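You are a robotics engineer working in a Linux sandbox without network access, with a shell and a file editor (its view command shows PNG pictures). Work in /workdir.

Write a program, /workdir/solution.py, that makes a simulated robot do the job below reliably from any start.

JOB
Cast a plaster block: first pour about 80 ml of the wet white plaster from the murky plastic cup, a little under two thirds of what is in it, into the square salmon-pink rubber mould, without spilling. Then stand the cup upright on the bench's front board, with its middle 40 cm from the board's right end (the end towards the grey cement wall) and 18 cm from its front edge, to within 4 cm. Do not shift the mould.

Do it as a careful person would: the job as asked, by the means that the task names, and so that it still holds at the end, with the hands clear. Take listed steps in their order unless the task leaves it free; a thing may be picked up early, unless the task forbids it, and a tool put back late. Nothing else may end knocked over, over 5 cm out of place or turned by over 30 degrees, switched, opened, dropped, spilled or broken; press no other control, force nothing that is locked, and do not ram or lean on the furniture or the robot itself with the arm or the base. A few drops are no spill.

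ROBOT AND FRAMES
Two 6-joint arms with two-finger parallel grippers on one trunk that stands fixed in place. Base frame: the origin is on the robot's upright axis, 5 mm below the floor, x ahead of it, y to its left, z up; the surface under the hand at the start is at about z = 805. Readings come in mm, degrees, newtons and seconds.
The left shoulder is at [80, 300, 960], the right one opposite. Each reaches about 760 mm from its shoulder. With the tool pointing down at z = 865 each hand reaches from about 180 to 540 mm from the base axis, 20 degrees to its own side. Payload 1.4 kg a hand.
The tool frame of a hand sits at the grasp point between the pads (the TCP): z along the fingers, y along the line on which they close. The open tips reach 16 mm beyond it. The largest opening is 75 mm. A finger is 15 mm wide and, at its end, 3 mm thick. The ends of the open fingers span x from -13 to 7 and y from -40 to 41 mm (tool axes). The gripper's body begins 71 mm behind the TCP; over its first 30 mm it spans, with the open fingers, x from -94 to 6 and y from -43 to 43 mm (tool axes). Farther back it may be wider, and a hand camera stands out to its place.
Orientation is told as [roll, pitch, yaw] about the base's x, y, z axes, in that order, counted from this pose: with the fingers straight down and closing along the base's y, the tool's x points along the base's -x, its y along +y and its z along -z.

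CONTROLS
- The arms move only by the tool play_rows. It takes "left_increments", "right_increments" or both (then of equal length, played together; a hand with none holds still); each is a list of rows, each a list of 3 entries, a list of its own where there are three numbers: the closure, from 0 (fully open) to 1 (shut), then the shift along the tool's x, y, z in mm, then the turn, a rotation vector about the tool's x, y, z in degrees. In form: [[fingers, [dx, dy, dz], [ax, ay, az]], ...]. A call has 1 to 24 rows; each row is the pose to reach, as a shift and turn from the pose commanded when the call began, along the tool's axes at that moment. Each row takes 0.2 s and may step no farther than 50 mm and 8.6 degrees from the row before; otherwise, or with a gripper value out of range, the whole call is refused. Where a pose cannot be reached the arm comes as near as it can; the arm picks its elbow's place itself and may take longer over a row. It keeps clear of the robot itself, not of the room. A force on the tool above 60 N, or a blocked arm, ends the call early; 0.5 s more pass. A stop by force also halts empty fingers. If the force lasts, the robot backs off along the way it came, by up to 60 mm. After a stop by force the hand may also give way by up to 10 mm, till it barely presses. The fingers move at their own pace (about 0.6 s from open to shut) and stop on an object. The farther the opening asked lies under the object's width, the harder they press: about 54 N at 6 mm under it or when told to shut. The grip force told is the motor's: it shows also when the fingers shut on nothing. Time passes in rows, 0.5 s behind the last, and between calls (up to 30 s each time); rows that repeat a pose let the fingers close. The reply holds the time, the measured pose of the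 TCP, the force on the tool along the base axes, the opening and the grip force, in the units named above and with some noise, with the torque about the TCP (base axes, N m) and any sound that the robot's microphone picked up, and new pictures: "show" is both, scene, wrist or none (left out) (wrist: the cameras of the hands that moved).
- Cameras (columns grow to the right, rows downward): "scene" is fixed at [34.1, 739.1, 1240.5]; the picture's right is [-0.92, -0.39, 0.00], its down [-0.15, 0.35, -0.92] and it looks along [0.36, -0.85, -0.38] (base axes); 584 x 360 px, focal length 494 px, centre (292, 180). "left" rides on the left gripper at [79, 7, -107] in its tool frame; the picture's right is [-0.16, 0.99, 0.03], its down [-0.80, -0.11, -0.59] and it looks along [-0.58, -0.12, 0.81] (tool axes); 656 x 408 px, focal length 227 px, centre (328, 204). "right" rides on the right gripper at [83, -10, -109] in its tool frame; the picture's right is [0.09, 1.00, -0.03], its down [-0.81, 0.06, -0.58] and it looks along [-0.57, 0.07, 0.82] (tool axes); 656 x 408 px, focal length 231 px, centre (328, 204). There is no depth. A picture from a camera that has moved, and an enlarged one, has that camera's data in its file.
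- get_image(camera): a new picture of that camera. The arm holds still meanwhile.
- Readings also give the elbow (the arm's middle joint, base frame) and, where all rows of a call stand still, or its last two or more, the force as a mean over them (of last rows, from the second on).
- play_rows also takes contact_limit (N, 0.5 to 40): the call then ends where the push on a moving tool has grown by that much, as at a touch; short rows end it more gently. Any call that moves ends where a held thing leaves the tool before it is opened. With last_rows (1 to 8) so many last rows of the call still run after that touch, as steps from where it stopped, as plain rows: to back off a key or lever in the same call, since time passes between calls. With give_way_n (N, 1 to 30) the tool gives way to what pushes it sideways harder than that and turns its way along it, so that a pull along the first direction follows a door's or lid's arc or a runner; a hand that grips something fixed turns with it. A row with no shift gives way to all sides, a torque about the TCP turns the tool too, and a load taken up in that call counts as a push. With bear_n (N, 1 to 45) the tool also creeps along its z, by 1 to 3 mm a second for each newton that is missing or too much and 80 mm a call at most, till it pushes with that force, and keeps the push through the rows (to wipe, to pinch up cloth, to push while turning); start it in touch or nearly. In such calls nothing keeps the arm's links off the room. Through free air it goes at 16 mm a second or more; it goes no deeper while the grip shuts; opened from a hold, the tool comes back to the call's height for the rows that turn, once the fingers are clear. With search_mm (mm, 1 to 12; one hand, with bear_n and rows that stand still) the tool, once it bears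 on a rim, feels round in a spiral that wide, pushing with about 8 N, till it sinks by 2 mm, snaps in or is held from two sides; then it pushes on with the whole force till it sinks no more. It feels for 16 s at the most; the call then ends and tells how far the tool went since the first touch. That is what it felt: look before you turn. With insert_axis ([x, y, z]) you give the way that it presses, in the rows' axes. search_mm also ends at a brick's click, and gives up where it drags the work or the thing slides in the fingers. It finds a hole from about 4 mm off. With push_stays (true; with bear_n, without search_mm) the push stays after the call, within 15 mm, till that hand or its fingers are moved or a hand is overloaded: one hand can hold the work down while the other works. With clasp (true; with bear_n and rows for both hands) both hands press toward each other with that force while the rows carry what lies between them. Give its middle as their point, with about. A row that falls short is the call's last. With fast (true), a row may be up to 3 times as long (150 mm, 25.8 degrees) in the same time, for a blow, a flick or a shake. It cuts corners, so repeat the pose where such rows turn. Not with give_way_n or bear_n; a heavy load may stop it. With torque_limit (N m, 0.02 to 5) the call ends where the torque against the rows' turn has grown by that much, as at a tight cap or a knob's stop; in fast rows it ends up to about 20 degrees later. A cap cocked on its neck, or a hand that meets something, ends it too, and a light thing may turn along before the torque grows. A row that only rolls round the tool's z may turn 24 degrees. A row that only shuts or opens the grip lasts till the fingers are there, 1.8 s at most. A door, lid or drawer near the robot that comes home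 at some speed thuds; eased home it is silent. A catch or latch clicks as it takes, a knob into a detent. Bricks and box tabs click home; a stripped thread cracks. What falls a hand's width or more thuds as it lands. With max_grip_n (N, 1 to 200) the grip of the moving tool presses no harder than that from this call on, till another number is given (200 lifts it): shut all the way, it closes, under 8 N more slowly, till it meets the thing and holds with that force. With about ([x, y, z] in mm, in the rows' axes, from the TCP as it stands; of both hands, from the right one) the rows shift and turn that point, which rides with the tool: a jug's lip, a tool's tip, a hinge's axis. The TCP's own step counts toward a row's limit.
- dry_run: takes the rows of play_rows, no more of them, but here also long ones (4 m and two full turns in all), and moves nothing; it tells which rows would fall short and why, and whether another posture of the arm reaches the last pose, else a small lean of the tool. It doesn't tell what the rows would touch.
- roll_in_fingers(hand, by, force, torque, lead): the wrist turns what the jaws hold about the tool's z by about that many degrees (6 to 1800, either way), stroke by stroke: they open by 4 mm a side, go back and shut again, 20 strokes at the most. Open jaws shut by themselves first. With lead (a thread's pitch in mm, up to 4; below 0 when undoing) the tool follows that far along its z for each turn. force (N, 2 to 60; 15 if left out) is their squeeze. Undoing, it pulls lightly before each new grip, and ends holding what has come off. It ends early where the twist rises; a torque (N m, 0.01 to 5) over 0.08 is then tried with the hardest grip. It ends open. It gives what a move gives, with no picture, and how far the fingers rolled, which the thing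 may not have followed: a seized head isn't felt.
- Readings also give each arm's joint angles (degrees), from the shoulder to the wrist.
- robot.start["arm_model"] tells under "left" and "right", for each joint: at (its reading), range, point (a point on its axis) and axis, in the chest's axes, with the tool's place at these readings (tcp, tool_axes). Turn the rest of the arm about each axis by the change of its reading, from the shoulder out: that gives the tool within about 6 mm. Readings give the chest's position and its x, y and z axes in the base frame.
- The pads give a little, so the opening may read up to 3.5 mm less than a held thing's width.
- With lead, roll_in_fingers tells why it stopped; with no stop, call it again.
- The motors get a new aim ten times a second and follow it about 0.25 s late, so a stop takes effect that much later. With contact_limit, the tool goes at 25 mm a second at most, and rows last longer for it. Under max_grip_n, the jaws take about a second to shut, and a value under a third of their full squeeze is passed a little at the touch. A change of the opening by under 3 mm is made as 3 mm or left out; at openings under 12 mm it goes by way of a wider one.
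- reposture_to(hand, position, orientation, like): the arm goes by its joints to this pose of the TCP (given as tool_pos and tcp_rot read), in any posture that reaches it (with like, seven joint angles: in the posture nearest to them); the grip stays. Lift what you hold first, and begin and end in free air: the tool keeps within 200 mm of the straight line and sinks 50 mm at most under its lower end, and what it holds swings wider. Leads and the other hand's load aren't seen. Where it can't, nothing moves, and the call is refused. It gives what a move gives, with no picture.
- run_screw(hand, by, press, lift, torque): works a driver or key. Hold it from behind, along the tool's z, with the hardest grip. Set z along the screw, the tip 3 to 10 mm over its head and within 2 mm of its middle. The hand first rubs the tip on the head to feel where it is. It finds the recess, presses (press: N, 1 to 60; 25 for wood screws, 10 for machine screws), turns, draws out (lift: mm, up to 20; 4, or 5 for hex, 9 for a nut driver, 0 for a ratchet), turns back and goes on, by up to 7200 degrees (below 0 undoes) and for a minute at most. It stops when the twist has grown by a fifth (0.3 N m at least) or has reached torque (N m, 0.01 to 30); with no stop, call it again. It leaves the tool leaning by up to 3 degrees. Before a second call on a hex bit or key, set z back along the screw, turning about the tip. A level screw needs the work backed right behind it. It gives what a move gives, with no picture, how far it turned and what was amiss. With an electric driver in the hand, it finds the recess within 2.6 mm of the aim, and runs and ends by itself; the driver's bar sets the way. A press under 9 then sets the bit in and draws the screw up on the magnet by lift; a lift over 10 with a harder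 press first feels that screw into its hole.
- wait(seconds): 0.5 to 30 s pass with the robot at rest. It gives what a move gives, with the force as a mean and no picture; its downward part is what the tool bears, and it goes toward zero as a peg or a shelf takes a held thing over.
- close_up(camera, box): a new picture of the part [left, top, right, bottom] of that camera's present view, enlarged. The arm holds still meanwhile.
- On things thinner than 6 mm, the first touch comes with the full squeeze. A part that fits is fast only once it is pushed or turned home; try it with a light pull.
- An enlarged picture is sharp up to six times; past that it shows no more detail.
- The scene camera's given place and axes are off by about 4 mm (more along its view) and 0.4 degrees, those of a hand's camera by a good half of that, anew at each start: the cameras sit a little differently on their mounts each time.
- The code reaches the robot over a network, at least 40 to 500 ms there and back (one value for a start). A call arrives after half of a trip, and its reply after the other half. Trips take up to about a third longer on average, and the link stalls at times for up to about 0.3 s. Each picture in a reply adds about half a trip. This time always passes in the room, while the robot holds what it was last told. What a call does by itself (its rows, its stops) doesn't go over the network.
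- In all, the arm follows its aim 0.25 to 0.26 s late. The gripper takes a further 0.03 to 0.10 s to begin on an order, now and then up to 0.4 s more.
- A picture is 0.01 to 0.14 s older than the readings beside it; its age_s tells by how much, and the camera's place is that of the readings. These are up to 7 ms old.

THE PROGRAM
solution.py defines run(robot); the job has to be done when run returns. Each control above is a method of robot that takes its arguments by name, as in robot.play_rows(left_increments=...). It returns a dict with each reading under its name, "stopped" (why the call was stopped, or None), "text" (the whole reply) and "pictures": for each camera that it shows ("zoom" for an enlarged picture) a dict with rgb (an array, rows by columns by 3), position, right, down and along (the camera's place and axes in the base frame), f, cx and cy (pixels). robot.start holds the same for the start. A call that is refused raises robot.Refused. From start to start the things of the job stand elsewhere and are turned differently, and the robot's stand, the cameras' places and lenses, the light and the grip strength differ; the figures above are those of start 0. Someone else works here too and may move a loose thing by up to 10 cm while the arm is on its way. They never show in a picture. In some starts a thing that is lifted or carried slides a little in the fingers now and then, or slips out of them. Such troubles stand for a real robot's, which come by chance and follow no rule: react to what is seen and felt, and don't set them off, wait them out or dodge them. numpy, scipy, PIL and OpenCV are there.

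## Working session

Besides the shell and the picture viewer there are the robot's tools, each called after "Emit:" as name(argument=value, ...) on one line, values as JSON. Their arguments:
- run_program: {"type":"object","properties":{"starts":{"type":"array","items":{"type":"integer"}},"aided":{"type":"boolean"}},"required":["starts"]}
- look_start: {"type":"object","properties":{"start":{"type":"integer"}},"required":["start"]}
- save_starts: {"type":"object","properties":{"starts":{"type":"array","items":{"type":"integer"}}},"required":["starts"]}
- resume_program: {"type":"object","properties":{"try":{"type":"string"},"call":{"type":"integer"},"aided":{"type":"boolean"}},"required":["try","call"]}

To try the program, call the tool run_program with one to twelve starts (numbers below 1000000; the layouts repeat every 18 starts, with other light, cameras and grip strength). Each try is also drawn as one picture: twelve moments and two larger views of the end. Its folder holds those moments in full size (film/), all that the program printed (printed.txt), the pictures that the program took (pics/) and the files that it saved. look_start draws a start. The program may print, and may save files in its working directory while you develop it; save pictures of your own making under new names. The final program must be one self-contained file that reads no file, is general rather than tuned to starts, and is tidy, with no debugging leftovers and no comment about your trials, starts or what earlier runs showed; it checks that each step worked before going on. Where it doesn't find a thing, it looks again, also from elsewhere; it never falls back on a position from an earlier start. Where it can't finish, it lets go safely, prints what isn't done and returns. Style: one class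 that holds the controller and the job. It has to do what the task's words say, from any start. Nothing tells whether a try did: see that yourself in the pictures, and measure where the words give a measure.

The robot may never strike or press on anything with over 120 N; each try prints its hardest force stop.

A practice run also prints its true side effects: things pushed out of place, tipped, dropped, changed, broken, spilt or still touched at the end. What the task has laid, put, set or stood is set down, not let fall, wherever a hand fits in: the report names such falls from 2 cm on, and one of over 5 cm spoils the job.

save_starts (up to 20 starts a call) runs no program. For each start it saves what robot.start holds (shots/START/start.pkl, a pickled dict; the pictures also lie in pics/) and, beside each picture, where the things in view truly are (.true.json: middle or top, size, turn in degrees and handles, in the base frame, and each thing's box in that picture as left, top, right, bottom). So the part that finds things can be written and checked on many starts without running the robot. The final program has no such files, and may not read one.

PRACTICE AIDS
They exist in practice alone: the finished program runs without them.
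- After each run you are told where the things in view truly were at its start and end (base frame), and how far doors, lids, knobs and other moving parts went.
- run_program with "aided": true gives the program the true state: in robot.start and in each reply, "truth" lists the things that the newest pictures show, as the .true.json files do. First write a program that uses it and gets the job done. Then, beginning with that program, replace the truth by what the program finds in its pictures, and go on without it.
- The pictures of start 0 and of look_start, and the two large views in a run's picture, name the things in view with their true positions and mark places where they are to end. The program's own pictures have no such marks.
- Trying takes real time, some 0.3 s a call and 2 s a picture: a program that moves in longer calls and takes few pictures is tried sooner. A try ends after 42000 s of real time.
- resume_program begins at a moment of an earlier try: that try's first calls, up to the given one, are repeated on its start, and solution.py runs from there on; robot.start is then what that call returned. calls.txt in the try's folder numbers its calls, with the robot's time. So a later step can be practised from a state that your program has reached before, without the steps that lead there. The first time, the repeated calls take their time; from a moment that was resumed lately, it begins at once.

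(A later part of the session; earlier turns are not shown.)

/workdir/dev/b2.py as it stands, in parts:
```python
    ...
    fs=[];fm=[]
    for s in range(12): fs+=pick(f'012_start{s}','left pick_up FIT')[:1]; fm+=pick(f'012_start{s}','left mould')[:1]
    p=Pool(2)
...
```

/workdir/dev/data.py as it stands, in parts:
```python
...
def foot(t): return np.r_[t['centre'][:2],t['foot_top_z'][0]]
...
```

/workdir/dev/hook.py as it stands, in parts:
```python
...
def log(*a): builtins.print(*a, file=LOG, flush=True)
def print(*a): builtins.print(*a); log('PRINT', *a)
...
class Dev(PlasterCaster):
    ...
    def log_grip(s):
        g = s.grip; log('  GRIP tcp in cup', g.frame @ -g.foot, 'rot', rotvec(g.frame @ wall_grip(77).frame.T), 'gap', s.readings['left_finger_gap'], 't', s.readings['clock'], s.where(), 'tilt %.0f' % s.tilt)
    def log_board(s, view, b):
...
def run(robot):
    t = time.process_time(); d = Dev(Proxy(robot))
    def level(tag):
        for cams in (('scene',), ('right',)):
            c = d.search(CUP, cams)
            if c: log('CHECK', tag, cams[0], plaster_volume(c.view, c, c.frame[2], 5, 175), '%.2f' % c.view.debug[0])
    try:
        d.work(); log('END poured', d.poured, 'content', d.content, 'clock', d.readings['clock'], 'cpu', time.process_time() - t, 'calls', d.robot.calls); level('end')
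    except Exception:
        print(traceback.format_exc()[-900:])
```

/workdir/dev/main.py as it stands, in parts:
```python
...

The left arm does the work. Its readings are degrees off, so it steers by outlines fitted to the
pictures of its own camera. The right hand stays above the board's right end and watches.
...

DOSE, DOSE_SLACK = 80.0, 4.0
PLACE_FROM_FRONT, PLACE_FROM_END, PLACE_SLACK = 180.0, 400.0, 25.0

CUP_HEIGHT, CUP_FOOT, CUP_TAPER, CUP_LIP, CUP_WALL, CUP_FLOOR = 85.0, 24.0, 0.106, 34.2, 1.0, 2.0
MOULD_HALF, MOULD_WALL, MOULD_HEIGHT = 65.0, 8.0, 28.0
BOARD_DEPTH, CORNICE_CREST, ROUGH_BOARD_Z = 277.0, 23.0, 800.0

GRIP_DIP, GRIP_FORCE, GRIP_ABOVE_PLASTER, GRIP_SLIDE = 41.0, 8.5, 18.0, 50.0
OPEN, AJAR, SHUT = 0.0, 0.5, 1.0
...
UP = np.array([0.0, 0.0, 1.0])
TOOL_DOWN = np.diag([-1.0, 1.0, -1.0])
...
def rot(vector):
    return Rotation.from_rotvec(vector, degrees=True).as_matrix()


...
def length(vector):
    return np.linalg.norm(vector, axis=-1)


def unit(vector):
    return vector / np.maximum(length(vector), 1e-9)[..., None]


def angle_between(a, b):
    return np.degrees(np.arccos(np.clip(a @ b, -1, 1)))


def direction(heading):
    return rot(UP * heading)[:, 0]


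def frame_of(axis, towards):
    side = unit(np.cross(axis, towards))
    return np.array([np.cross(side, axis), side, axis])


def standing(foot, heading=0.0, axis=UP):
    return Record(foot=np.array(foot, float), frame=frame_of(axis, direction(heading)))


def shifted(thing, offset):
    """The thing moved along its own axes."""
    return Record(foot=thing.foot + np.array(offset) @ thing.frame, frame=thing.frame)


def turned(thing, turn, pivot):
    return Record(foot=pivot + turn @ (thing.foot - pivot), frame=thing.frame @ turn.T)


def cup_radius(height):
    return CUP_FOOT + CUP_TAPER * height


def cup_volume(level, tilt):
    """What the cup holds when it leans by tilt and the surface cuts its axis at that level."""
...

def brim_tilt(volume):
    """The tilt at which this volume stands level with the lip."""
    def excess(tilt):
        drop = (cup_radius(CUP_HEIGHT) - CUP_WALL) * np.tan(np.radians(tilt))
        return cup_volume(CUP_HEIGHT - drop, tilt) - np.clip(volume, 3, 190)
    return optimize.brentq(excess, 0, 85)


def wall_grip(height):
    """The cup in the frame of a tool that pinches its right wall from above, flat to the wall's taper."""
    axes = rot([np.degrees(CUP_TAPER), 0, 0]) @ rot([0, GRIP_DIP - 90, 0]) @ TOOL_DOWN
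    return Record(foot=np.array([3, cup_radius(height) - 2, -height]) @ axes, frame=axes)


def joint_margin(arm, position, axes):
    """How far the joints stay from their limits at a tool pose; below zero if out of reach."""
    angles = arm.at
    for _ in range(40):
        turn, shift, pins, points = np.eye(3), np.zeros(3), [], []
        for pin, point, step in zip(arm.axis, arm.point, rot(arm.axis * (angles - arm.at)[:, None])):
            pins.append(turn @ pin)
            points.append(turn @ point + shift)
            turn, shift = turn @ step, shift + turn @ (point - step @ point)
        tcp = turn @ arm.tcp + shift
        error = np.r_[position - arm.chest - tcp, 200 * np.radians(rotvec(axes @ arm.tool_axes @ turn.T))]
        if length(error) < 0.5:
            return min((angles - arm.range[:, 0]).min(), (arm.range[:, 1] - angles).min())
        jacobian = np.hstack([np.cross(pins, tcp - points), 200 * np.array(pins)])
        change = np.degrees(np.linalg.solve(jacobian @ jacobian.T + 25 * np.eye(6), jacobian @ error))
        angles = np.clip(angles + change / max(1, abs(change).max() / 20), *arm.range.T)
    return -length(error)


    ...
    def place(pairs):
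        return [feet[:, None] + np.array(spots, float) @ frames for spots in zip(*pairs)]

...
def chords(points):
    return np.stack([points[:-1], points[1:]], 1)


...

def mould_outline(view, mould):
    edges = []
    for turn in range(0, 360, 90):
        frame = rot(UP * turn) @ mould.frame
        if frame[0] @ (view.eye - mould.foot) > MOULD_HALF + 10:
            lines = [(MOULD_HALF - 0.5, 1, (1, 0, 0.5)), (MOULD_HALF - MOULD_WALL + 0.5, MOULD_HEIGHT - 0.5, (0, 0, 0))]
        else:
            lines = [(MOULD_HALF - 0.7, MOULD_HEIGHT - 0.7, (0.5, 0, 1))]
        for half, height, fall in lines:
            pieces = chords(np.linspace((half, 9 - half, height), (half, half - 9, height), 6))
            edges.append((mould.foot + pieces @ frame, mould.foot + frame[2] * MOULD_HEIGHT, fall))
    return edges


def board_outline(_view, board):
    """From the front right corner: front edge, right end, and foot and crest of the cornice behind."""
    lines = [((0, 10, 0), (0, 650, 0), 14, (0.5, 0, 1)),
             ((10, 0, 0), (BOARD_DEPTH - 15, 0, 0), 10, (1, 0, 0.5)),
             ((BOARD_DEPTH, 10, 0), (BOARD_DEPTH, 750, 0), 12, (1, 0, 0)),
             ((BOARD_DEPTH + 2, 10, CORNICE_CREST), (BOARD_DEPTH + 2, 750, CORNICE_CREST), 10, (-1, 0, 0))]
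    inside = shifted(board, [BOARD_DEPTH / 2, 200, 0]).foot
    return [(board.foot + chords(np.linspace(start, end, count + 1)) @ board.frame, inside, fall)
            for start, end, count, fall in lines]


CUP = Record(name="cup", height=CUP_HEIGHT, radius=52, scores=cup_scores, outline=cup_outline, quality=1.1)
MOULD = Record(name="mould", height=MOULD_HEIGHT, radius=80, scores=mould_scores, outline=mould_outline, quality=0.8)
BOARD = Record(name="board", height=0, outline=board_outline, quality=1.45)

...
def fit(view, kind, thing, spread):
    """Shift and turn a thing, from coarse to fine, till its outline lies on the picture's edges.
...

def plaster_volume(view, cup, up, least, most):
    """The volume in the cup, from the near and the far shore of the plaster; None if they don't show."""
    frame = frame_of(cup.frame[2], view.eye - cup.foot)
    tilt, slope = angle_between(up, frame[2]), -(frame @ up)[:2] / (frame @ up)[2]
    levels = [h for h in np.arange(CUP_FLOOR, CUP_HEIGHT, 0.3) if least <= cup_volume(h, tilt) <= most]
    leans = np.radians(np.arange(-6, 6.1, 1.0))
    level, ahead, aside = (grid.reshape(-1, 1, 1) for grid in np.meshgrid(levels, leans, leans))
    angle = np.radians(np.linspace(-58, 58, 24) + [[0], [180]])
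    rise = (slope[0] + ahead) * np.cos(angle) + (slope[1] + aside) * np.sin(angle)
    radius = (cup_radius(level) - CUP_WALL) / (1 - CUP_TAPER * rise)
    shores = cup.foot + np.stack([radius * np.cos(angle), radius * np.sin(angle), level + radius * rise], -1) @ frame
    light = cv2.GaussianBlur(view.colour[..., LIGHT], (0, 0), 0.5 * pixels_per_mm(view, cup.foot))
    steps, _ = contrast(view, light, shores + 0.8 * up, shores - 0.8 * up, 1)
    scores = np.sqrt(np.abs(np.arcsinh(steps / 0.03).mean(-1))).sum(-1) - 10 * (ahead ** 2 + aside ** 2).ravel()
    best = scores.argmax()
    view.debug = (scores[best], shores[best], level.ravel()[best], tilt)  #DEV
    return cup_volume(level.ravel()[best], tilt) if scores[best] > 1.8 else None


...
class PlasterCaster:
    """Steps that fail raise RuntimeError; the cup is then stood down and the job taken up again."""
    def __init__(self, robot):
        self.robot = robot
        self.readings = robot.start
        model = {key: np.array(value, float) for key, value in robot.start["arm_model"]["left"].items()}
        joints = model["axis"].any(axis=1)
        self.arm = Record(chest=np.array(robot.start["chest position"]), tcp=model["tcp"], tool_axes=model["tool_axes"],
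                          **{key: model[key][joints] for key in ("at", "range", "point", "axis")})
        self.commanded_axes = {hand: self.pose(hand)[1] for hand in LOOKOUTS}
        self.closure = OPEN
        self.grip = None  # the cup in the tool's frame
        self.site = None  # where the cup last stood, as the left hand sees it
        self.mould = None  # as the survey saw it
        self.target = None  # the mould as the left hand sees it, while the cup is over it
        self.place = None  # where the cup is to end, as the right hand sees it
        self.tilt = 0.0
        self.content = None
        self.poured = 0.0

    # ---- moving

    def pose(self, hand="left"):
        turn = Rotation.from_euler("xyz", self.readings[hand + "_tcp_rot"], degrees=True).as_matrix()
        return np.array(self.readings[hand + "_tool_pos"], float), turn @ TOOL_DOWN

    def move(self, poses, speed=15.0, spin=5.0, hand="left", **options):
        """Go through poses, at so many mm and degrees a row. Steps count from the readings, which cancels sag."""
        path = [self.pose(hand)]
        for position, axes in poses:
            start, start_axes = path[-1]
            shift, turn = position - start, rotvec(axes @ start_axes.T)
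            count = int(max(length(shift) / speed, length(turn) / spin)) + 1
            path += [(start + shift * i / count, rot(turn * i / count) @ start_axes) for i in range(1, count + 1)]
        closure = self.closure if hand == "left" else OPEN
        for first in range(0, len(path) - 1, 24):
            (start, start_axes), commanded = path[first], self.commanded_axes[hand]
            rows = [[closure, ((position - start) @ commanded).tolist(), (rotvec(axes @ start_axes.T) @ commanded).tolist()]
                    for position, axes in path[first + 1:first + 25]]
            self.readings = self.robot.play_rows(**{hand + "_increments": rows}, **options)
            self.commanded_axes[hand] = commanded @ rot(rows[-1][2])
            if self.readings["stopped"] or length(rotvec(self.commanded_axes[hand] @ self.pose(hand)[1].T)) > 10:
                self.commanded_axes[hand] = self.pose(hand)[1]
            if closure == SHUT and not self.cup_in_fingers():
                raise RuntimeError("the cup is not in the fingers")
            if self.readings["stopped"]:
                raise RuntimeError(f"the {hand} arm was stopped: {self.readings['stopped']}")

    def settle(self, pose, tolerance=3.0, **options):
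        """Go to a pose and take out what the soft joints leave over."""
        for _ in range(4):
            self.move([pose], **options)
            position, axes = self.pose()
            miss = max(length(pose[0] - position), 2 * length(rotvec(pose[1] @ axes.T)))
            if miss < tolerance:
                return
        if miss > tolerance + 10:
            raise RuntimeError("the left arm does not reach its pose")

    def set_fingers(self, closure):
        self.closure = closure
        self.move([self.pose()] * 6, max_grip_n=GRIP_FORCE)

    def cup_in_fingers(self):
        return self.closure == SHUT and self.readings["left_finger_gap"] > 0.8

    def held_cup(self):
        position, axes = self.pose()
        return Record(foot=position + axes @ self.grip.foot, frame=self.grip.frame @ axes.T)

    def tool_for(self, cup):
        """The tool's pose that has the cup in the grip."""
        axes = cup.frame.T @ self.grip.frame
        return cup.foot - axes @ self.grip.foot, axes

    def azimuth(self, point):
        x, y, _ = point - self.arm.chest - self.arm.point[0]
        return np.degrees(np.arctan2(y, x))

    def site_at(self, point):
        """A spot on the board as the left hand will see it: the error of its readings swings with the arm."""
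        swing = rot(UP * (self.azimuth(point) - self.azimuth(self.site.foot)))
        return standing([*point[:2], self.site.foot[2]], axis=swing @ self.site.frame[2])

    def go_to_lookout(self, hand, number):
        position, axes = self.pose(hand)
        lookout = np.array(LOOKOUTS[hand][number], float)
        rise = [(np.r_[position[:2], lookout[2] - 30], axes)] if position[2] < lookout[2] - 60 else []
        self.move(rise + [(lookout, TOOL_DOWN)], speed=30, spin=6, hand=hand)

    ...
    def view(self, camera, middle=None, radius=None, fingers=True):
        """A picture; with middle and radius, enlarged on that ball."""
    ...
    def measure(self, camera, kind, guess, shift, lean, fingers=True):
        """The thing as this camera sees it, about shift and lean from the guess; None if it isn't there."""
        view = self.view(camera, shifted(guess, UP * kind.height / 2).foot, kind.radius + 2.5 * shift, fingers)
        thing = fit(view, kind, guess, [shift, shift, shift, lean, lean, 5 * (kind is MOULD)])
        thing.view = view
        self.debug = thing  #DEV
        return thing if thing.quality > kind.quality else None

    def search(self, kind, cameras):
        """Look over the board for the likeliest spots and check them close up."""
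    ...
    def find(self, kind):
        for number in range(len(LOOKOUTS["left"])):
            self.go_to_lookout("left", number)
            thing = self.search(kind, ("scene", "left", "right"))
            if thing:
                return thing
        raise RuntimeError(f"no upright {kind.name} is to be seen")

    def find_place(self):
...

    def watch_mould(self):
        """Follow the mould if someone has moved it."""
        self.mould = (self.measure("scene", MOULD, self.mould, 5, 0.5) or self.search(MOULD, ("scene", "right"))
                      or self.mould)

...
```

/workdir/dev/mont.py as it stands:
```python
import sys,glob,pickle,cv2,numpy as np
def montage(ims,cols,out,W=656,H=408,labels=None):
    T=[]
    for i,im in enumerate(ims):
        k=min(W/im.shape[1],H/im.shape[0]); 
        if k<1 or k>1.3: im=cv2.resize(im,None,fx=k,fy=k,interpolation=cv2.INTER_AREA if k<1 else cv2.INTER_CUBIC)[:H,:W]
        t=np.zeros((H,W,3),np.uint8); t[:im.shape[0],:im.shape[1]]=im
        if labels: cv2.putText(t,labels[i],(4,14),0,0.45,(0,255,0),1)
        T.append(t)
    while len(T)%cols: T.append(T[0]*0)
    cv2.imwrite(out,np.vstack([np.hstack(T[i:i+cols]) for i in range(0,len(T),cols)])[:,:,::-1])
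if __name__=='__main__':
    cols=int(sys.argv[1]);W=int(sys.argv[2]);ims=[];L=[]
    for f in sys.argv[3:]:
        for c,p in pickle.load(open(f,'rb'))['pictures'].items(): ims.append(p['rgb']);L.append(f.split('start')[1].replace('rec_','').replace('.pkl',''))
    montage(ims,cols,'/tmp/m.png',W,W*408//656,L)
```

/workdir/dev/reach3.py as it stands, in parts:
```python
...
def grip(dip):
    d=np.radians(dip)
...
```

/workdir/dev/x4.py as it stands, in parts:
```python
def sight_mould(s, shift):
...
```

```bash
cd /workdir/dev; sed -i "s/'left mould'/'pour FIT .* left mould'/" b2.py; export OMP_NUM_THREADS=1; time python3 -W ignore b2.py 2>&1; python3 show.py '012_*' 'find_place' 4 490 310 n
```

```text
0/010   [-0.4  4.7 -4.3]  0 q1.93  0 q1.92  0 q1.95 |  0 q1.86  0 q1.86  0 q1.88  V 122.96936624634219
1/010   [-1.1 -0.3 -3. ]  0 q1.90  0 q1.89  0 q1.92 |  0 q1.84  0 q1.84  0 q1.86  V 122.96936624634219
2/010   [ 2.6  6.5 -6.8]  0 q1.68  0 q1.67  0 q1.70 |  0 q1.64  0 q1.62  0 q1.64  V 121.36309373282947
3/010   [  8.2  10.1 -10.1]  0 q2.01  0 q2.00  0 q2.04 |  0 q1.96  0 q1.95  0 q1.97  V 122.96936624634219
4/010   [ -0.9 -15.    2.1]  0 q1.89  0 q1.88  0 q1.92 |  0 q1.83  0 q1.83  0 q1.84  V 123.77889821893038
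5/010   [ -4.5   5.9 -11.5]  0 q1.97  0 q1.96 29 q1.06 |  0 q1.90  0 q1.90  0 q1.91  V 123.77889821893038
6/011   [ -2.6  -4.9 -10.4]  0 q2.01  0 q2.00 25 q1.24 |  0 q1.95  0 q1.95  0 q1.96  V 122.96936624634219
7/010   [ -4.8 -29.   21.9]  0 q1.64 38 q1.21 53 q0.65 |  0 q1.60  0 q1.59  0 q1.60  V 123.77889821893038
8/010   [ 4.8 -7.6 11.8]  0 q2.03  0 q2.03  0 q2.05 |  0 q1.97  0 q1.95  0 q1.99  V 122.96936624634219
9/010   [  5.1 -12.1  12.4]  0 q1.82  0 q1.82 30 q1.06 |  0 q1.76  0 q1.76  0 q1.78  V 123.77889821893038
10/010  [ 5.8  6.9 -7. ]  0 q1.88  0 q1.87  0 q1.89 |  0 q1.83  0 q1.83  0 q1.84  V 122.96936624634219
11/010  [ -5.6   7.3 -18.7] 27 q1.16  0 q1.97 27 q1.17 |  0 q1.89  0 q1.91  0 q1.92  V 122.96936624634219
0/017     12 q0.69  11 q0.57  32 q0.49  97 q0.22 |   9 q0.56  21 q0.50  34 q0.43 104 q0.13 |  16 q0.50  18 q0.51  32 q0.42  96 q0.18
1/031      7 q0.96   9 q0.85  34 q0.53  92 q0.32 |   5 q0.75   4 q0.75  35 q0.54 104 q0.18 |   5 q0.72   5 q0.72  30 q0.57  75 q0.24
2/017      2 q0.67   1 q0.66  28 q0.44 120 q1.00 |   6 q0.64   5 q0.64  13 q0.64 107 q0.69 |   5 q0.59  22 q0.61   8 q0.58 108 q0.70
3/017      4 q1.03   4 q1.04  47 q0.72 122 q1.20 |   7 q0.79   6 q0.80  56 q0.49 128 q0.72 |   3 q0.84   4 q0.82  43 q0.50 124 q0.71
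4/017     15 q0.89  10 q1.23  57 q0.52  78 q0.42 |   9 q1.19   9 q1.19  64 q0.56 106 q0.20 |   9 q1.14   9 q1.13  56 q0.65 102 q0.29
5/017      5 q0.87   5 q0.89  57 q0.31  81 q0.35 |   4 q0.61   4 q0.61  58 q0.23 103 q0.09 |   7 q0.57   5 q0.57  55 q0.35  75 q0.26
7/017     13 q1.54  13 q1.57  49 q0.90  64 q0.67 |  13 q1.32  13 q1.31  54 q0.26  85 q0.46 |  13 q1.26  13 q1.26  71 q0.41  65 q0.56
8/017      1 q0.78   1 q0.80  22 q0.56  88 q1.10 |   0 q0.75   1 q0.78   2 q0.77 111 q0.55 |   1 q0.79   2 q0.72   2 q0.69 111 q0.54
9/017     10 q0.76   3 q0.77  36 q0.47  85 q0.21 |   5 q0.63   5 q0.63  44 q0.39 101 q0.05 |   1 q0.61   1 q0.61  42 q0.43  88 q0.14
10/017     5 q1.13   5 q1.12  39 q0.63  91 q0.34 |   5 q1.02   5 q1.02  43 q0.50  80 q0.28 |   5 q1.04   6 q1.05  39 q0.59  80 q0.28
12
real	0m51.782s
user	1m24.477s
sys	0m4.001s
```

View /tmp/m.png

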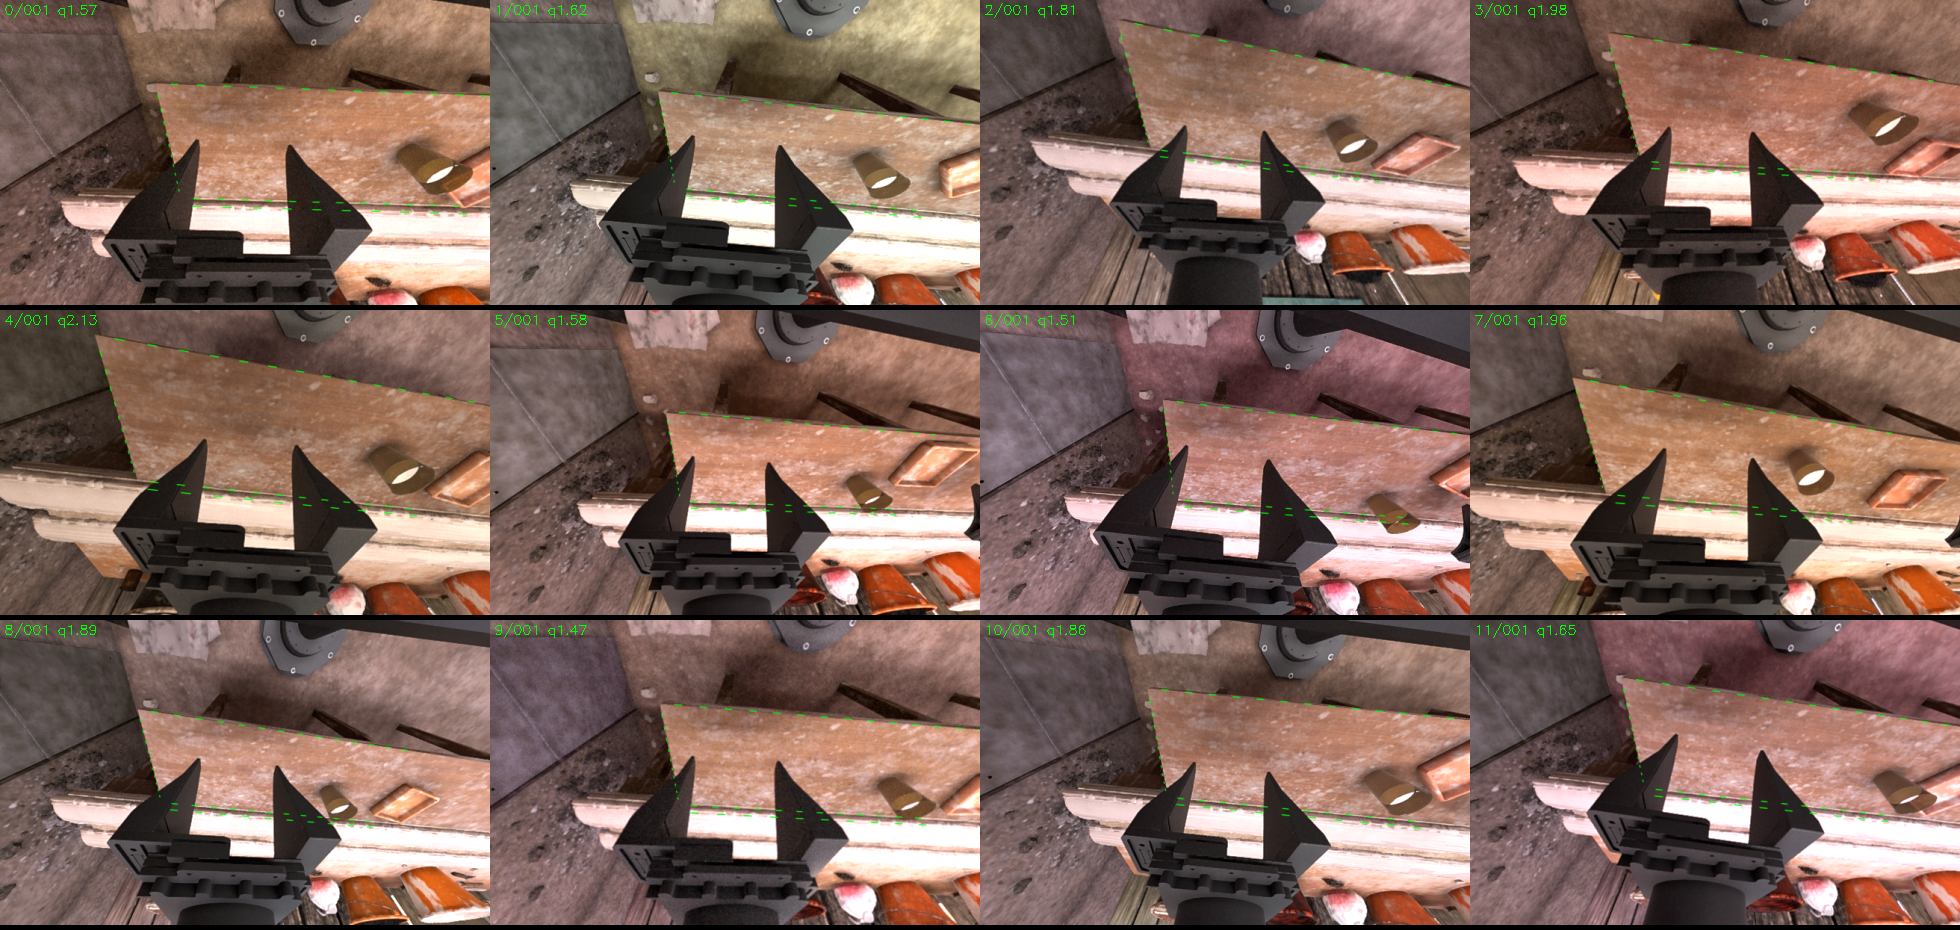

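```bash
cd /workdir/dev; cp main.py main_v2.py; python3 - <<'EOF'
s=open('main.py').read()
def rep(a,b):
    global s
    assert s.count(a)>=1,a
    s=s.replace(a,b)
def between(a,b,new):
    global s
    i=s.index(a);j=s.index(b,i) if b else len(s);s=s[:i]+new+s[j:]
between('The left arm does the work','"""\nfrom','''The left hand does the work. It pinches the cup's wall, as a squeeze across could crack thin plastic,
and carries the cup just above the board, where a slip does no harm. Its readings are degrees off,
so it steers by outlines fitted to the pictures of its own camera. The right hand only watches.
Units are mm, degrees and ml. A "thing" is a record with a foot (the middle of its underside) and
a frame whose rows are its front, its left and its upright axis.
''')
rep('DOSE, DOSE_SLACK = 80.0, 4.0','DOSE, DOSE_SLACK = 80.0, 3.5')
rep('180.0, 400.0, 25.0\n','180.0, 400.0, 18.0\nATTEMPTS = 12\n')
between('GRIP_DIP, GRIP_FORCE','UP = np','''OPEN, AJAR, NARROW, SHUT = 0.0, 0.5, 0.8, 1.0
FINGER_TIP, GRIP_DIP, GRIP_FORCE = 16.0, 41.0, 40.0
GRIP_DEPTH, LEAST_GRIP_DEPTH, TIP_OVER_PLASTER = 20.0, 10.0, 7.0
APPROACH = [(60, 60), (0, 36), (0, 0), (0, 0)]  # stops behind and above the grip
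CARRY_HEIGHT, CARRY_STEP, MOULD_BERTH = 12.0, 60.0, 145.0
POUR_SIDE, POUR_CLEARANCE = 68.0, 20.0
LOOKOUTS = {"left": [(350, 190, 995), (290, 80, 995), (300, 340, 1000)],
            "right": [(320, -320, 1000), (270, -370, 1000), (370, -370, 995)]}

''')
between('def wall_grip','def joint_margin','''def wall_grip(depth):
    """The cup in the frame of a tool whose tips pinch its right wall, that far below the rim."""
    axes = rot([np.degrees(CUP_TAPER), 0, 0]) @ rot([0, GRIP_DIP - 90, 0]) @ TOOL_DOWN
    height = CUP_HEIGHT - depth - FINGER_TIP * axes[2, 2]
    return Record(foot=np.array([3, cup_radius(height) - 2, -height]) @ axes, frame=axes)


''')
rep('def brim_tilt(','''def upright_level(volume):
    return optimize.brentq(lambda level: cup_volume(level, 0) - volume, 0, CUP_HEIGHT)


def brim_tilt(''')
between('def mould_outline','def board_outline','''def mould_outline(view, mould):
    """Both edges of each wall's bright top, and the foot of the walls that face the camera."""
    outer, inner, top = MOULD_HALF - 0.7, MOULD_HALF - MOULD_WALL + 0.7, MOULD_HEIGHT - 0.7
    edges = []
    for turn in range(0, 360, 90):
        frame = rot(UP * turn) @ mould.frame
        if frame[0] @ (view.eye - mould.foot) > MOULD_HALF + 10:
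            lines = [(inner, top, (-1, 0, 0)), (outer, top, (1, 0, 0)), (outer, 1, (1, 0, 0.5))]
        else:
            lines = [(inner, top, (-1, 0, 0)), (outer, top, (0.7, 0, 1))]
        for half, height, fall in lines:
            pieces = chords(np.linspace((half, 9 - half, height), (half, half - 9, height), 5))
            edges.append((mould.foot + pieces @ frame, mould.foot + frame[2] * height, fall))
    return edges


''')
rep('outline=mould_outline, quality=0.8','outline=mould_outline, quality=0.7')
rep('outline=board_outline, quality=1.45','outline=board_outline, quality=1.35')
rep('def plaster_volume(','''def wide_fit(view, kind, thing, spread):
    """The best of the fits that begin at the thing and on each side of it."""
    offsets = np.vstack([np.zeros(3), np.eye(3), -np.eye(3)]) * spread[:3]
    return max((fit(view, kind, Record(foot=thing.foot + offset, frame=thing.frame), spread * np.repeat([0.7, 1], 3))
                for offset in offsets), key=lambda found: found.quality)


def plaster_volume(''')
between('        self.closure = OPEN\n','    # ---- moving','''        self.closure = OPEN
        self.grip = None  # the cup in the tool's frame
        self.mould = None  # as the survey saw it
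        self.target = None  # the mould as the left hand sees it
        self.site = None  # the free spot on the board where the cup last was, as the left hand sees it
        self.place = None  # where the cup is to end, as the right hand sees it
        self.right_to_left = np.zeros(3)  # from where the right hand sees a thing to where the left one does
        self.pour_heading = None  # set while the cup is over the mould
        self.tilt = 0.0
        self.first_content = self.content = 0.0

''')
rep('if hand == "left" else OPEN','if hand == "left" else NARROW')
rep('''leave over."""
        for _ in range(4):''','''leave over."""
        for _ in range(6):''')
rep("standing([*point[:2], self.site.foot[2]], axis=swing","standing([*point[:2], self.site.foot[2]], self.azimuth(point), swing")
rep('''    def go_to_lookout(''','''    def beside_mould(self, point):
        """The spot clear of the mould on the way from it to a point."""
        away = (point - self.target.foot) * [1, 1, 0]
        return self.site_at(self.target.foot + unit(away) * min(length(away), MOULD_BERTH))

    def go_to_lookout(''')
between('        thing = fit(view, kind, guess','        self.debug','''        spread = np.array([shift, shift, shift, lean, lean, 5 * (kind is MOULD)], float)
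        thing = (wide_fit if shift > 6 else fit)(view, kind, guess, spread)
        thing.camera, thing.view = camera, view
''')
between('    def watch_mould','',"""    def sight_mould(self):
        \"\"\"Look at the mould with the left hand, from nearly the posture in which it will pour.\"\"\"
        self.mould = self.find(MOULD)
        spot = standing(self.mould.foot, self.azimuth(self.mould.foot) + 15)
        for dip, back, up in ((60, 50, 130), (70, 50, 155)):
            axes = spot.frame.T @ rot([0, dip - 90, 0]) @ TOOL_DOWN
            self.settle((shifted(spot, [-back, 0, up]).foot, axes), tolerance=12, speed=20)
            self.target = self.measure("left", MOULD, self.mould, 15, 3)
            if self.target:
                return
        raise RuntimeError("the mould is not where it was")

    def check_mould(self, sightings):
        \"\"\"Make sure that a camera still sees the mould where it saw it before.\"\"\"
        for mould in sightings:
            seen = self.measure(mould.camera, MOULD, mould, 5, 1)
            if seen and length((seen.foot - mould.foot)[:2]) < 16:
                return
        raise RuntimeError("the mould is not where it was")

    def watch_grip(self):
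        \"\"\"See how the cup sits in the fingers now.\"\"\"
        for shift, lean in ((3, 3), (10, 6)):
            cup = self.measure("left", CUP, self.held_cup(), shift, lean, fingers=False)
            if cup and cup.quality > CUP.quality + 0.3:
                break
        if not cup:
            raise RuntimeError("the cup is not to be seen in the fingers")
        position, axes = self.pose()
        self.grip = Record(foot=(cup.foot - position) @ axes, frame=frame_of(cup.frame[2] @ axes, self.grip.frame[0]))
        self.log_grip()  #DEV
        return cup

    def check_grip(self):
        self.watch_grip()
        if CUP_HEIGHT - (FINGER_TIP * UP - self.grip.foot) @ self.grip.frame[2] < LEAST_GRIP_DEPTH:
            raise RuntimeError("the cup has slid in the fingers")

    # ---- handling the cup

    def pick_up(self):
        cup = self.find(CUP)
        from_right = self.measure("right", CUP, cup, 15, 2.5)
        heading, volumes = self.azimuth(cup.foot), []
        self.grip, self.closure = wall_grip(GRIP_DEPTH), AJAR
        for stop, (back, up) in enumerate(APPROACH):
            site = standing(cup.foot, heading, cup.frame[2])
            self.settle(self.tool_for(shifted(site, [-back, 0, up])), tolerance=2 + up / 12, speed=6 + up / 5)
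            cup = self.measure("left", CUP, site, *((5, 1) if stop else (15, 3)))
            if not cup or (stop and length(cup.foot - site.foot) > 15):
                raise RuntimeError("the cup is not where it was")
            if up:
                volumes += filter(None, [plaster_volume(cup.view, cup, cup.frame[2], 10, 175)])
                if not volumes:
                    raise RuntimeError("the plaster's level is not to be seen")
                free = CUP_HEIGHT - upright_level(max(volumes)) - TIP_OVER_PLASTER
                self.grip = wall_grip(np.clip(free, LEAST_GRIP_DEPTH + 4, GRIP_DEPTH))
        if np.ptp(volumes) > 8:
            raise RuntimeError("the plaster's level is unclear")
        self.content = np.mean(volumes)
        self.first_content = self.first_content or self.content
        self.site = standing(cup.foot, heading, cup.frame[2])
        if from_right:
            self.right_to_left = cup.foot - from_right.foot
        self.set_fingers(SHUT)
        self.hover(CARRY_HEIGHT)
        self.check_grip()

    def hover(self, height):
        self.settle(self.tool_for(shifted(self.site, UP * height)), tolerance=4 + height / 12, speed=10)

    def carry(self, point):
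        \"\"\"Take the cup along the board in short steps, with a look at the grip after each.\"\"\"
        count = int(np.ceil(length((point - self.site.foot)[:2]) / CARRY_STEP - 0.01))
        for spot in np.linspace(self.site.foot, point, count + 1)[1:]:
            self.site = self.site_at(spot)
            self.hover(CARRY_HEIGHT)
            self.check_grip()

    def stand_down(self):
        \"\"\"Lower the cup till the board stops the hand, and open. Friction can stall the hand briefly in the air.\"\"\"
        self.hover(np.clip(self.held_cup().foot[2] - self.site.foot[2], 3, CARRY_HEIGHT))
        stalls = 0
        for _ in range(24):
            position, axes = self.pose()
            self.move([(position - 4 * self.site.frame[2], axes)])
            stalls = stalls + 1 if position[2] - self.pose()[0][2] < 1.4 else 0
            if stalls >= 2 + np.clip(self.held_cup().foot[2] - self.site.foot[2], 0, 4):
                self.view("left")  #DEV
                return self.set_fingers(AJAR)
        raise RuntimeError("the cup does not meet the board")

    def withdraw(self):
        if self.closure == SHUT:
            self.set_fingers(AJAR)
        position, axes = self.pose()
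        if position[2] < ROUGH_BOARD_Z + CUP_HEIGHT + 50:
            self.move([(position + 65 * UP, axes)], speed=8)
        self.closure = OPEN
        self.go_to_lookout("left", 0)

    # ---- pouring

    def still_to_pour(self):
        return DOSE - (self.first_content - self.content)

    def pouring_pose(self, tilt, heading):
        \"\"\"The tool's pose with the cup's lip over the mould's middle and its foot clear of the wall.\"\"\"
        up = self.site_at(self.target.foot).frame[2]
        cup = standing(self.site_at(self.target.foot).foot, heading, up)
        out = direction(POUR_SIDE) @ cup.frame
        hang = CUP_HEIGHT * np.cos(np.radians(tilt)) - (CUP_LIP - CUP_FOOT) * np.sin(np.radians(tilt))
        lip = cup.foot + up * (MOULD_HEIGHT + POUR_CLEARANCE + max(hang, 10))
        cup.foot = lip - CUP_LIP * out - CUP_HEIGHT * up
        return self.tool_for(turned(cup, rot(np.cross(up, out) * tilt), lip))

    def tip(self, tilt, pace=4.0, hold=0.0):
        \"\"\"Turn the cup about its lip, by pace degrees a row, and keep it there for hold seconds.\"\"\"
        tilts = np.linspace(self.tilt, tilt, int(abs(tilt - self.tilt) / pace) + 2)[1:]
        self.tilt = tilt
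        self.move([self.pouring_pose(t, self.pour_heading) for t in tilts], speed=20, spin=7)
        if hold:
            self.readings = self.robot.wait(seconds=hold)

    def go_over_mould(self):
        if self.mould.camera != "left":
            self.check_mould([self.mould])
        self.carry(self.beside_mould(self.site.foot).foot)
        self.hover(MOULD_HEIGHT + POUR_CLEARANCE)
        self.pour_heading = max(self.azimuth(self.target.foot) + np.array([15, 25, 5]), key=lambda heading: min(
            18, *(joint_margin(self.arm, *self.pouring_pose(tilt, heading)) for tilt in (0, 40, 80))))
        self.settle(self.pouring_pose(0, self.pour_heading), tolerance=6, speed=12)

    def leave_mould(self):
        \"\"\"Right the cup, let it drip off, and take it to above the site.\"\"\"
        self.tip(0, hold=1.0)
        self.hover(MOULD_HEIGHT + POUR_CLEARANCE)
        self.pour_heading = None

    def pour(self):
        \"\"\"Pour in portions. The level after each tells how much farther than water the plaster must be tipped.\"\"\"
        self.go_over_mould()
        up = self.site_at(self.target.foot).frame[2]
        rest_tilt, lag = min(26, brim_tilt(self.content) - 14), 0.0
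        self.tip(rest_tilt)
        for _ in range(6):
            self.check_mould([self.mould, self.target])
            self.check_grip()
            wanted = self.content - min(self.still_to_pour(), 0.9 * DOSE)
            tilt = brim_tilt(wanted) + lag
            self.tip(min(brim_tilt(self.content) + lag, tilt) - 4)
            if tilt - self.tilt > 14:
                self.tip(tilt - 7, pace=1.5)
            self.tip(tilt, pace=1.5, hold=2.5)
            tilt = angle_between(self.watch_grip().frame[2], up)
            self.tip(rest_tilt, pace=6, hold=2.0)
            cup = self.watch_grip()
            volume = plaster_volume(cup.view, cup, up, max(wanted - 25, 5), self.content + 4)
            if not volume:
                raise RuntimeError("the plaster's level is not to be seen")
            self.content, lag = volume, np.clip(tilt - brim_tilt(volume), -8, 14)
            log("POUR", tilt, volume, lag)  #DEV
            if self.still_to_pour() < DOSE_SLACK:
                return
        raise RuntimeError("too little plaster comes out")

    # ---- the job

    def put_in_place(self):
        goal = self.place.foot + self.right_to_left
        if self.pour_heading is not None:
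            self.site = self.beside_mould(goal)
            self.leave_mould()
            self.hover(CARRY_HEIGHT)
            self.check_grip()
        self.carry(goal)
        self.stand_down()
        self.withdraw()
        cup = self.measure("right", CUP, self.place, 12, 1)
        if not cup or length((cup.foot - self.place.foot)[:2]) > PLACE_SLACK:
            raise RuntimeError("the cup is not to be seen at its place")

    def let_go(self):
        \"\"\"Stand the cup on the board, if it is still held, and take the hand away.\"\"\"
        steps = [self.withdraw]
        if self.cup_in_fingers():
            steps[:0] = [self.stand_down] if self.pour_heading is None else [self.leave_mould, self.stand_down]
        for step in steps:
            try:
                step()
            except (RuntimeError, self.robot.Refused) as trouble:
                print(f"On letting go: {trouble}.")
        self.tilt, self.pour_heading = 0.0, None

    def work(self):
        for _ in range(ATTEMPTS):
            try:
                self.place = self.place or self.find_place()
                if self.still_to_pour() > DOSE_SLACK:
                    self.sight_mould()
                self.pick_up()
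                if self.still_to_pour() > 2 * DOSE_SLACK:
                    self.pour()
                self.put_in_place()
                print(f"Poured {DOSE - self.still_to_pour():.0f} ml; the cup stands at its place.")
                return
            except (RuntimeError, self.robot.Refused) as trouble:
                print(f"Starting afresh: {trouble}.")
                self.let_go()
        print(f"Not done: the cup is not at its place, and {max(self.still_to_pour(), 0):.0f} ml are still to pour.")


def run(robot):
    PlasterCaster(robot).work()
""")
open('main.py','w').write(s)
h=open('hook.py').read()
h=h.replace("wall_grip(77)","wall_grip(19)").replace("d.poured","DOSE - d.still_to_pour()")
h=h.replace('''            c = d.search(CUP, cams)
''','''            c = d.measure(cams[0], CUP, d.place, 12, 2)
''')
open('hook.py','w').write(h)
EOF
cat main.py hook.py > ../solution.py; python3 -c "import ast;ast.parse(open('/workdir/solution.py').read())"
cat > rep.py <<'EOF'
import sys,glob,re
import numpy as np
for r in sorted(glob.glob(f'/workdir/runs/{sys.argv[1]}_*'),key=lambda s:(s.split('start')[0],int(s.split('start')[1]))):
    L=open(r+'/log.txt').read()
    def q(p): 
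        v=[float(x) for x in re.findall(p+r'.*?q(-?\d\.\d+)',L)]
        return '%.2f'%min(v) if v else '-'
    z=[]
    for m in re.finditer(r'view \d+ left (\S+) TRUE cup .*? t(\d+) z([\d.]+) mould \[.*, ([\d.]+)\]',L):
        if 'carry' in m[1] or 'pick_up>' in m[1] or 'stand_down' in m[1]: z.append(('_' if 'stand' in m[1] else '')+'%d'%(float(m[3])-float(m[4])+14)+('/%s°'%m[2] if int(m[2])>4 else ''))
    print(r.split('/')[-1],'board',q('right board'),'mouldS',q('scene mould'),'mouldL',q('left mould'),'cupL',q('left cup'),'cupR',q('right cup'),'NO',len(re.findall(' NO ',L)),
      'V',' '.join('%.0f'%float(x) if x!='None' else x for x in re.findall(r'LEVEL \d+ (\S+)',L)),'minscore',min([float(x) for x in re.findall(r'score (\S+)',L.split('END')[0])] or [0]),'lag',' '.join('%.1f'%float(x) for x in re.findall(r'POUR \S+ \S+ (\S+)',L)),'\n      z '+' '.join(z) if z else '')
EOF
```

```text
(no output)
```

Emit:
run_program(starts=[1,6,7,11,12,13,14,15,16,17], aided=true)

```text
start 1: the program ran to its end; ended at 478 s after 766 calls; force stops 0; side effects: cup tipped; spilled 104 ml or g; something was spilt; picture: runs/017_start1/film.png
truly, at the start (base frame, mm): murky plastic cup middle [445.0, -17.0, 837.0], turned 49.0 degrees; square block mould middle [424.0, 237.0, 809.0], turned -46.0 degrees; right of the front board top [476.0, -211.0, 795.0], turned -89.0 degrees
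truly, at the end (base frame, mm): murky plastic cup middle [415.0, 71.0, 824.0], turned 53.0 degrees; square block mould middle [424.0, 237.0, 809.0], turned -46.0 degrees; right of the front board top [476.0, -211.0, 795.0], turned -89.0 degrees; front cornice mould middle [661.0, 447.0, 811.0], turned -89.0 degrees
Starting afresh: the left arm was stopped: stopped in row 6 (left hand): the held thing left the tool; the commanded pose is now the measured one.
Starting afresh: no upright cup is to be seen.
Starting afresh: no upright cup is to be seen.
Starting afresh: no upright cup is to be seen.
Starting afresh: no upright cup is to be seen.
Starting afresh: no upright cup is to be seen.
Starting afresh: no upright cup is to be seen.
Starting afresh: no upright cup is to be seen.
Starting afresh: no upright cup is to be seen.
Starting afresh: no upright cup is to be seen.
Starting afresh: no upright cup is to be seen.
Starting afresh: no upright cup is to be seen.
Not done: the cup is not at its place, and 80 ml are still to pour.

start 6: the program ran to its end; ended at 277 s after 233 calls; force stops 0; side effects: none; picture: runs/017_start6/film.png
truly, at the start (base frame, mm): murky plastic cup middle [473.0, 148.0, 851.0], turned -170.0 degrees; square block mould middle [323.0, 284.0, 822.0], turned 78.0 degrees; right of the front board top [437.0, -166.0, 808.0], turned -84.0 degrees; front cornice mould middle [566.0, 506.0, 824.0], turned -84.0 degrees; back cornice mould middle [725.0, 523.0, 824.0], turned -84.0 degrees
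truly, at the end (base frame, mm): murky plastic cup middle [466.0, -46.0, 851.0], turned 169.0 degrees; square block mould middle [323.0, 284.0, 822.0], turned 78.0 degrees; right of the front board top [437.0, -166.0, 808.0], turned -84.0 degrees; front cornice mould middle [566.0, 506.0, 824.0], turned -84.0 degrees
Starting afresh: the cup has slid in the fingers.
Starting afresh: the cup is not in the fingers.
Poured 80 ml; the cup stands at its place.

start 7: the program ran to its end; ended at 241 s after 210 calls; force stops 0; side effects: none; picture: runs/017_start7/film.png
truly, at the start (base frame, mm): murky plastic cup middle [415.0, -101.0, 838.0], turned -157.0 degrees; square block mould middle [464.0, 239.0, 809.0], turned -175.0 degrees; right of the front board top [462.0, -279.0, 795.0], turned -90.0 degrees; front cornice mould middle [662.0, 376.0, 811.0], turned -90.0 degrees; back cornice mould middle [822.0, 376.0, 811.0], turned -90.0 degrees
truly, at the end (base frame, mm): murky plastic cup middle [502.0, -159.0, 838.0], turned -160.0 degrees; square block mould middle [464.0, 239.0, 809.0], turned -175.0 degrees; right of the front board top [462.0, -279.0, 795.0], turned -90.0 degrees; front cornice mould middle [662.0, 376.0, 811.0], turned -90.0 degrees
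Starting afresh: the cup is not to be seen at its place.
Poured 79 ml; the cup stands at its place.

start 11: the program ran to its end; ended at 120 s after 129 calls; force stops 0; side effects: none; picture: runs/017_start11/film.png
truly, at the start (base frame, mm): murky plastic cup middle [420.0, 118.0, 837.0], turned -7.0 degrees; square block mould middle [419.0, 274.0, 808.0], turned 67.0 degrees; right of the front board top [445.0, -224.0, 794.0], turned -85.0 degrees; front cornice mould middle [594.0, 444.0, 810.0], turned -85.0 degrees
truly, at the end (base frame, mm): murky plastic cup middle [475.0, -105.0, 837.0], turned -21.0 degrees; square block mould middle [419.0, 274.0, 808.0], turned 67.0 degrees; right of the front board top [445.0, -224.0, 794.0], turned -85.0 degrees; front cornice mould middle [594.0, 444.0, 810.0], turned -85.0 degrees
Poured 80 ml; the cup stands at its place.

start 12: the program ran to its end; ended at 116 s after 115 calls; force stops 0; side effects: none; picture: runs/017_start12/film.png
truly, at the start (base frame, mm): murky plastic cup middle [424.0, 15.0, 834.0], turned 55.0 degrees; square block mould middle [362.0, 186.0, 805.0], turned -33.0 degrees; right of the front board top [389.0, -239.0, 792.0], turned -94.0 degrees
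truly, at the end (base frame, mm): murky plastic cup middle [439.0, -116.0, 834.0], turned 35.0 degrees; square block mould middle [362.0, 186.0, 805.0], turned -33.0 degrees; right of the front board top [389.0, -239.0, 792.0], turned -94.0 degrees; front cornice mould middle [637.0, 399.0, 807.0], turned -94.0 degrees
Poured 77 ml; the cup stands at its place.

start 13: the program ran to its end; ended at 120 s after 130 calls; force stops 0; side effects: none; picture: runs/017_start13/film.png
truly, at the start (base frame, mm): murky plastic cup middle [398.0, -75.0, 838.0], turned -30.0 degrees; square block mould middle [447.0, 176.0, 809.0], turned 26.0 degrees; right of the front board top [467.0, -247.0, 795.0], turned -84.0 degrees
truly, at the end (base frame, mm): murky plastic cup middle [502.0, -117.0, 838.0], turned -20.0 degrees; square block mould middle [447.0, 176.0, 809.0], turned 26.0 degrees; right of the front board top [467.0, -247.0, 795.0], turned -84.0 degrees; front cornice mould middle [604.0, 423.0, 811.0], turned -84.0 degrees
Poured 79 ml; the cup stands at its place.

start 14: the program ran to its end; ended at 112 s after 121 calls; force stops 0; side effects: none; picture: runs/017_start14/film.png
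truly, at the start (base frame, mm): murky plastic cup middle [376.0, 57.0, 851.0], turned -84.0 degrees; square block mould middle [385.0, 262.0, 823.0], turned -131.0 degrees; right of the front board top [431.0, -193.0, 809.0], turned -84.0 degrees; front cornice mould middle [565.0, 478.0, 825.0], turned -84.0 degrees; back cornice mould middle [724.0, 494.0, 825.0], turned -84.0 degrees
truly, at the end (base frame, mm): murky plastic cup middle [457.0, -72.0, 851.0], turned -65.0 degrees; square block mould middle [385.0, 262.0, 823.0], turned -131.0 degrees; right of the front board top [431.0, -193.0, 809.0], turned -84.0 degrees; front cornice mould middle [565.0, 478.0, 825.0], turned -84.0 degrees
Poured 77 ml; the cup stands at its place.

start 15: the program ran to its end; ended at 151 s after 118 calls; force stops 0; side effects: none; picture: runs/017_start15/film.png
truly, at the start (base frame, mm): murky plastic cup middle [454.0, 6.0, 837.0], turned -54.0 degrees; square block mould middle [427.0, 227.0, 809.0], turned -72.0 degrees; right of the front board top [482.0, -196.0, 795.0], turned -83.0 degrees
truly, at the end (base frame, mm): murky plastic cup middle [517.0, -70.0, 837.0], turned -45.0 degrees; square block mould middle [427.0, 227.0, 809.0], turned -72.0 degrees; right of the front board top [482.0, -196.0, 795.0], turned -83.0 degrees; front cornice mould middle [604.0, 477.0, 811.0], turned -83.0 degrees
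Poured 80 ml; the cup stands at its place.

start 16: the program ran to its end; ended at 292 s after 285 calls; force stops 0; side effects: none; picture: runs/017_start16/film.png
truly, at the start (base frame, mm): murky plastic cup middle [428.0, 2.0, 844.0], turned -101.0 degrees; square block mould middle [446.0, 214.0, 816.0], turned 151.0 degrees; right of the front board top [464.0, -195.0, 802.0], turned -85.0 degrees; front cornice mould middle [606.0, 474.0, 818.0], turned -85.0 degrees; back cornice mould middle [766.0, 488.0, 818.0], turned -85.0 degrees
truly, at the end (base frame, mm): murky plastic cup middle [510.0, -76.0, 844.0], turned -127.0 degrees; square block mould middle [446.0, 214.0, 816.0], turned 151.0 degrees; right of the front board top [464.0, -195.0, 802.0], turned -85.0 degrees
Starting afresh: the cup has slid in the fingers.
Starting afresh: the cup has slid in the fingers.
Poured 80 ml; the cup stands at its place.

start 17: the program ran to its end; ended at 232 s after 229 calls; force stops 0; side effects: none; picture: runs/017_start17/film.png
truly, at the start (base frame, mm): murky plastic cup middle [418.0, 82.0, 840.0], turned -162.0 degrees; square block mould middle [382.0, 252.0, 811.0], turned -84.0 degrees; right of the front board top [481.0, -197.0, 797.0], turned -85.0 degrees; front cornice mould middle [620.0, 473.0, 813.0], turned -85.0 degrees; back cornice mould middle [779.0, 488.0, 813.0], turned -85.0 degrees
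truly, at the end (base frame, mm): murky plastic cup middle [509.0, -77.0, 840.0], turned -141.0 degrees; square block mould middle [382.0, 252.0, 811.0], turned -84.0 degrees; right of the front board top [481.0, -197.0, 797.0], turned -85.0 degrees; front cornice mould middle [620.0, 473.0, 813.0], turned -85.0 degrees
Starting afresh: the cup is not in the fingers.
Starting afresh: the cup has slid in the fingers.
Poured 81 ml; the cup stands at its place.
```

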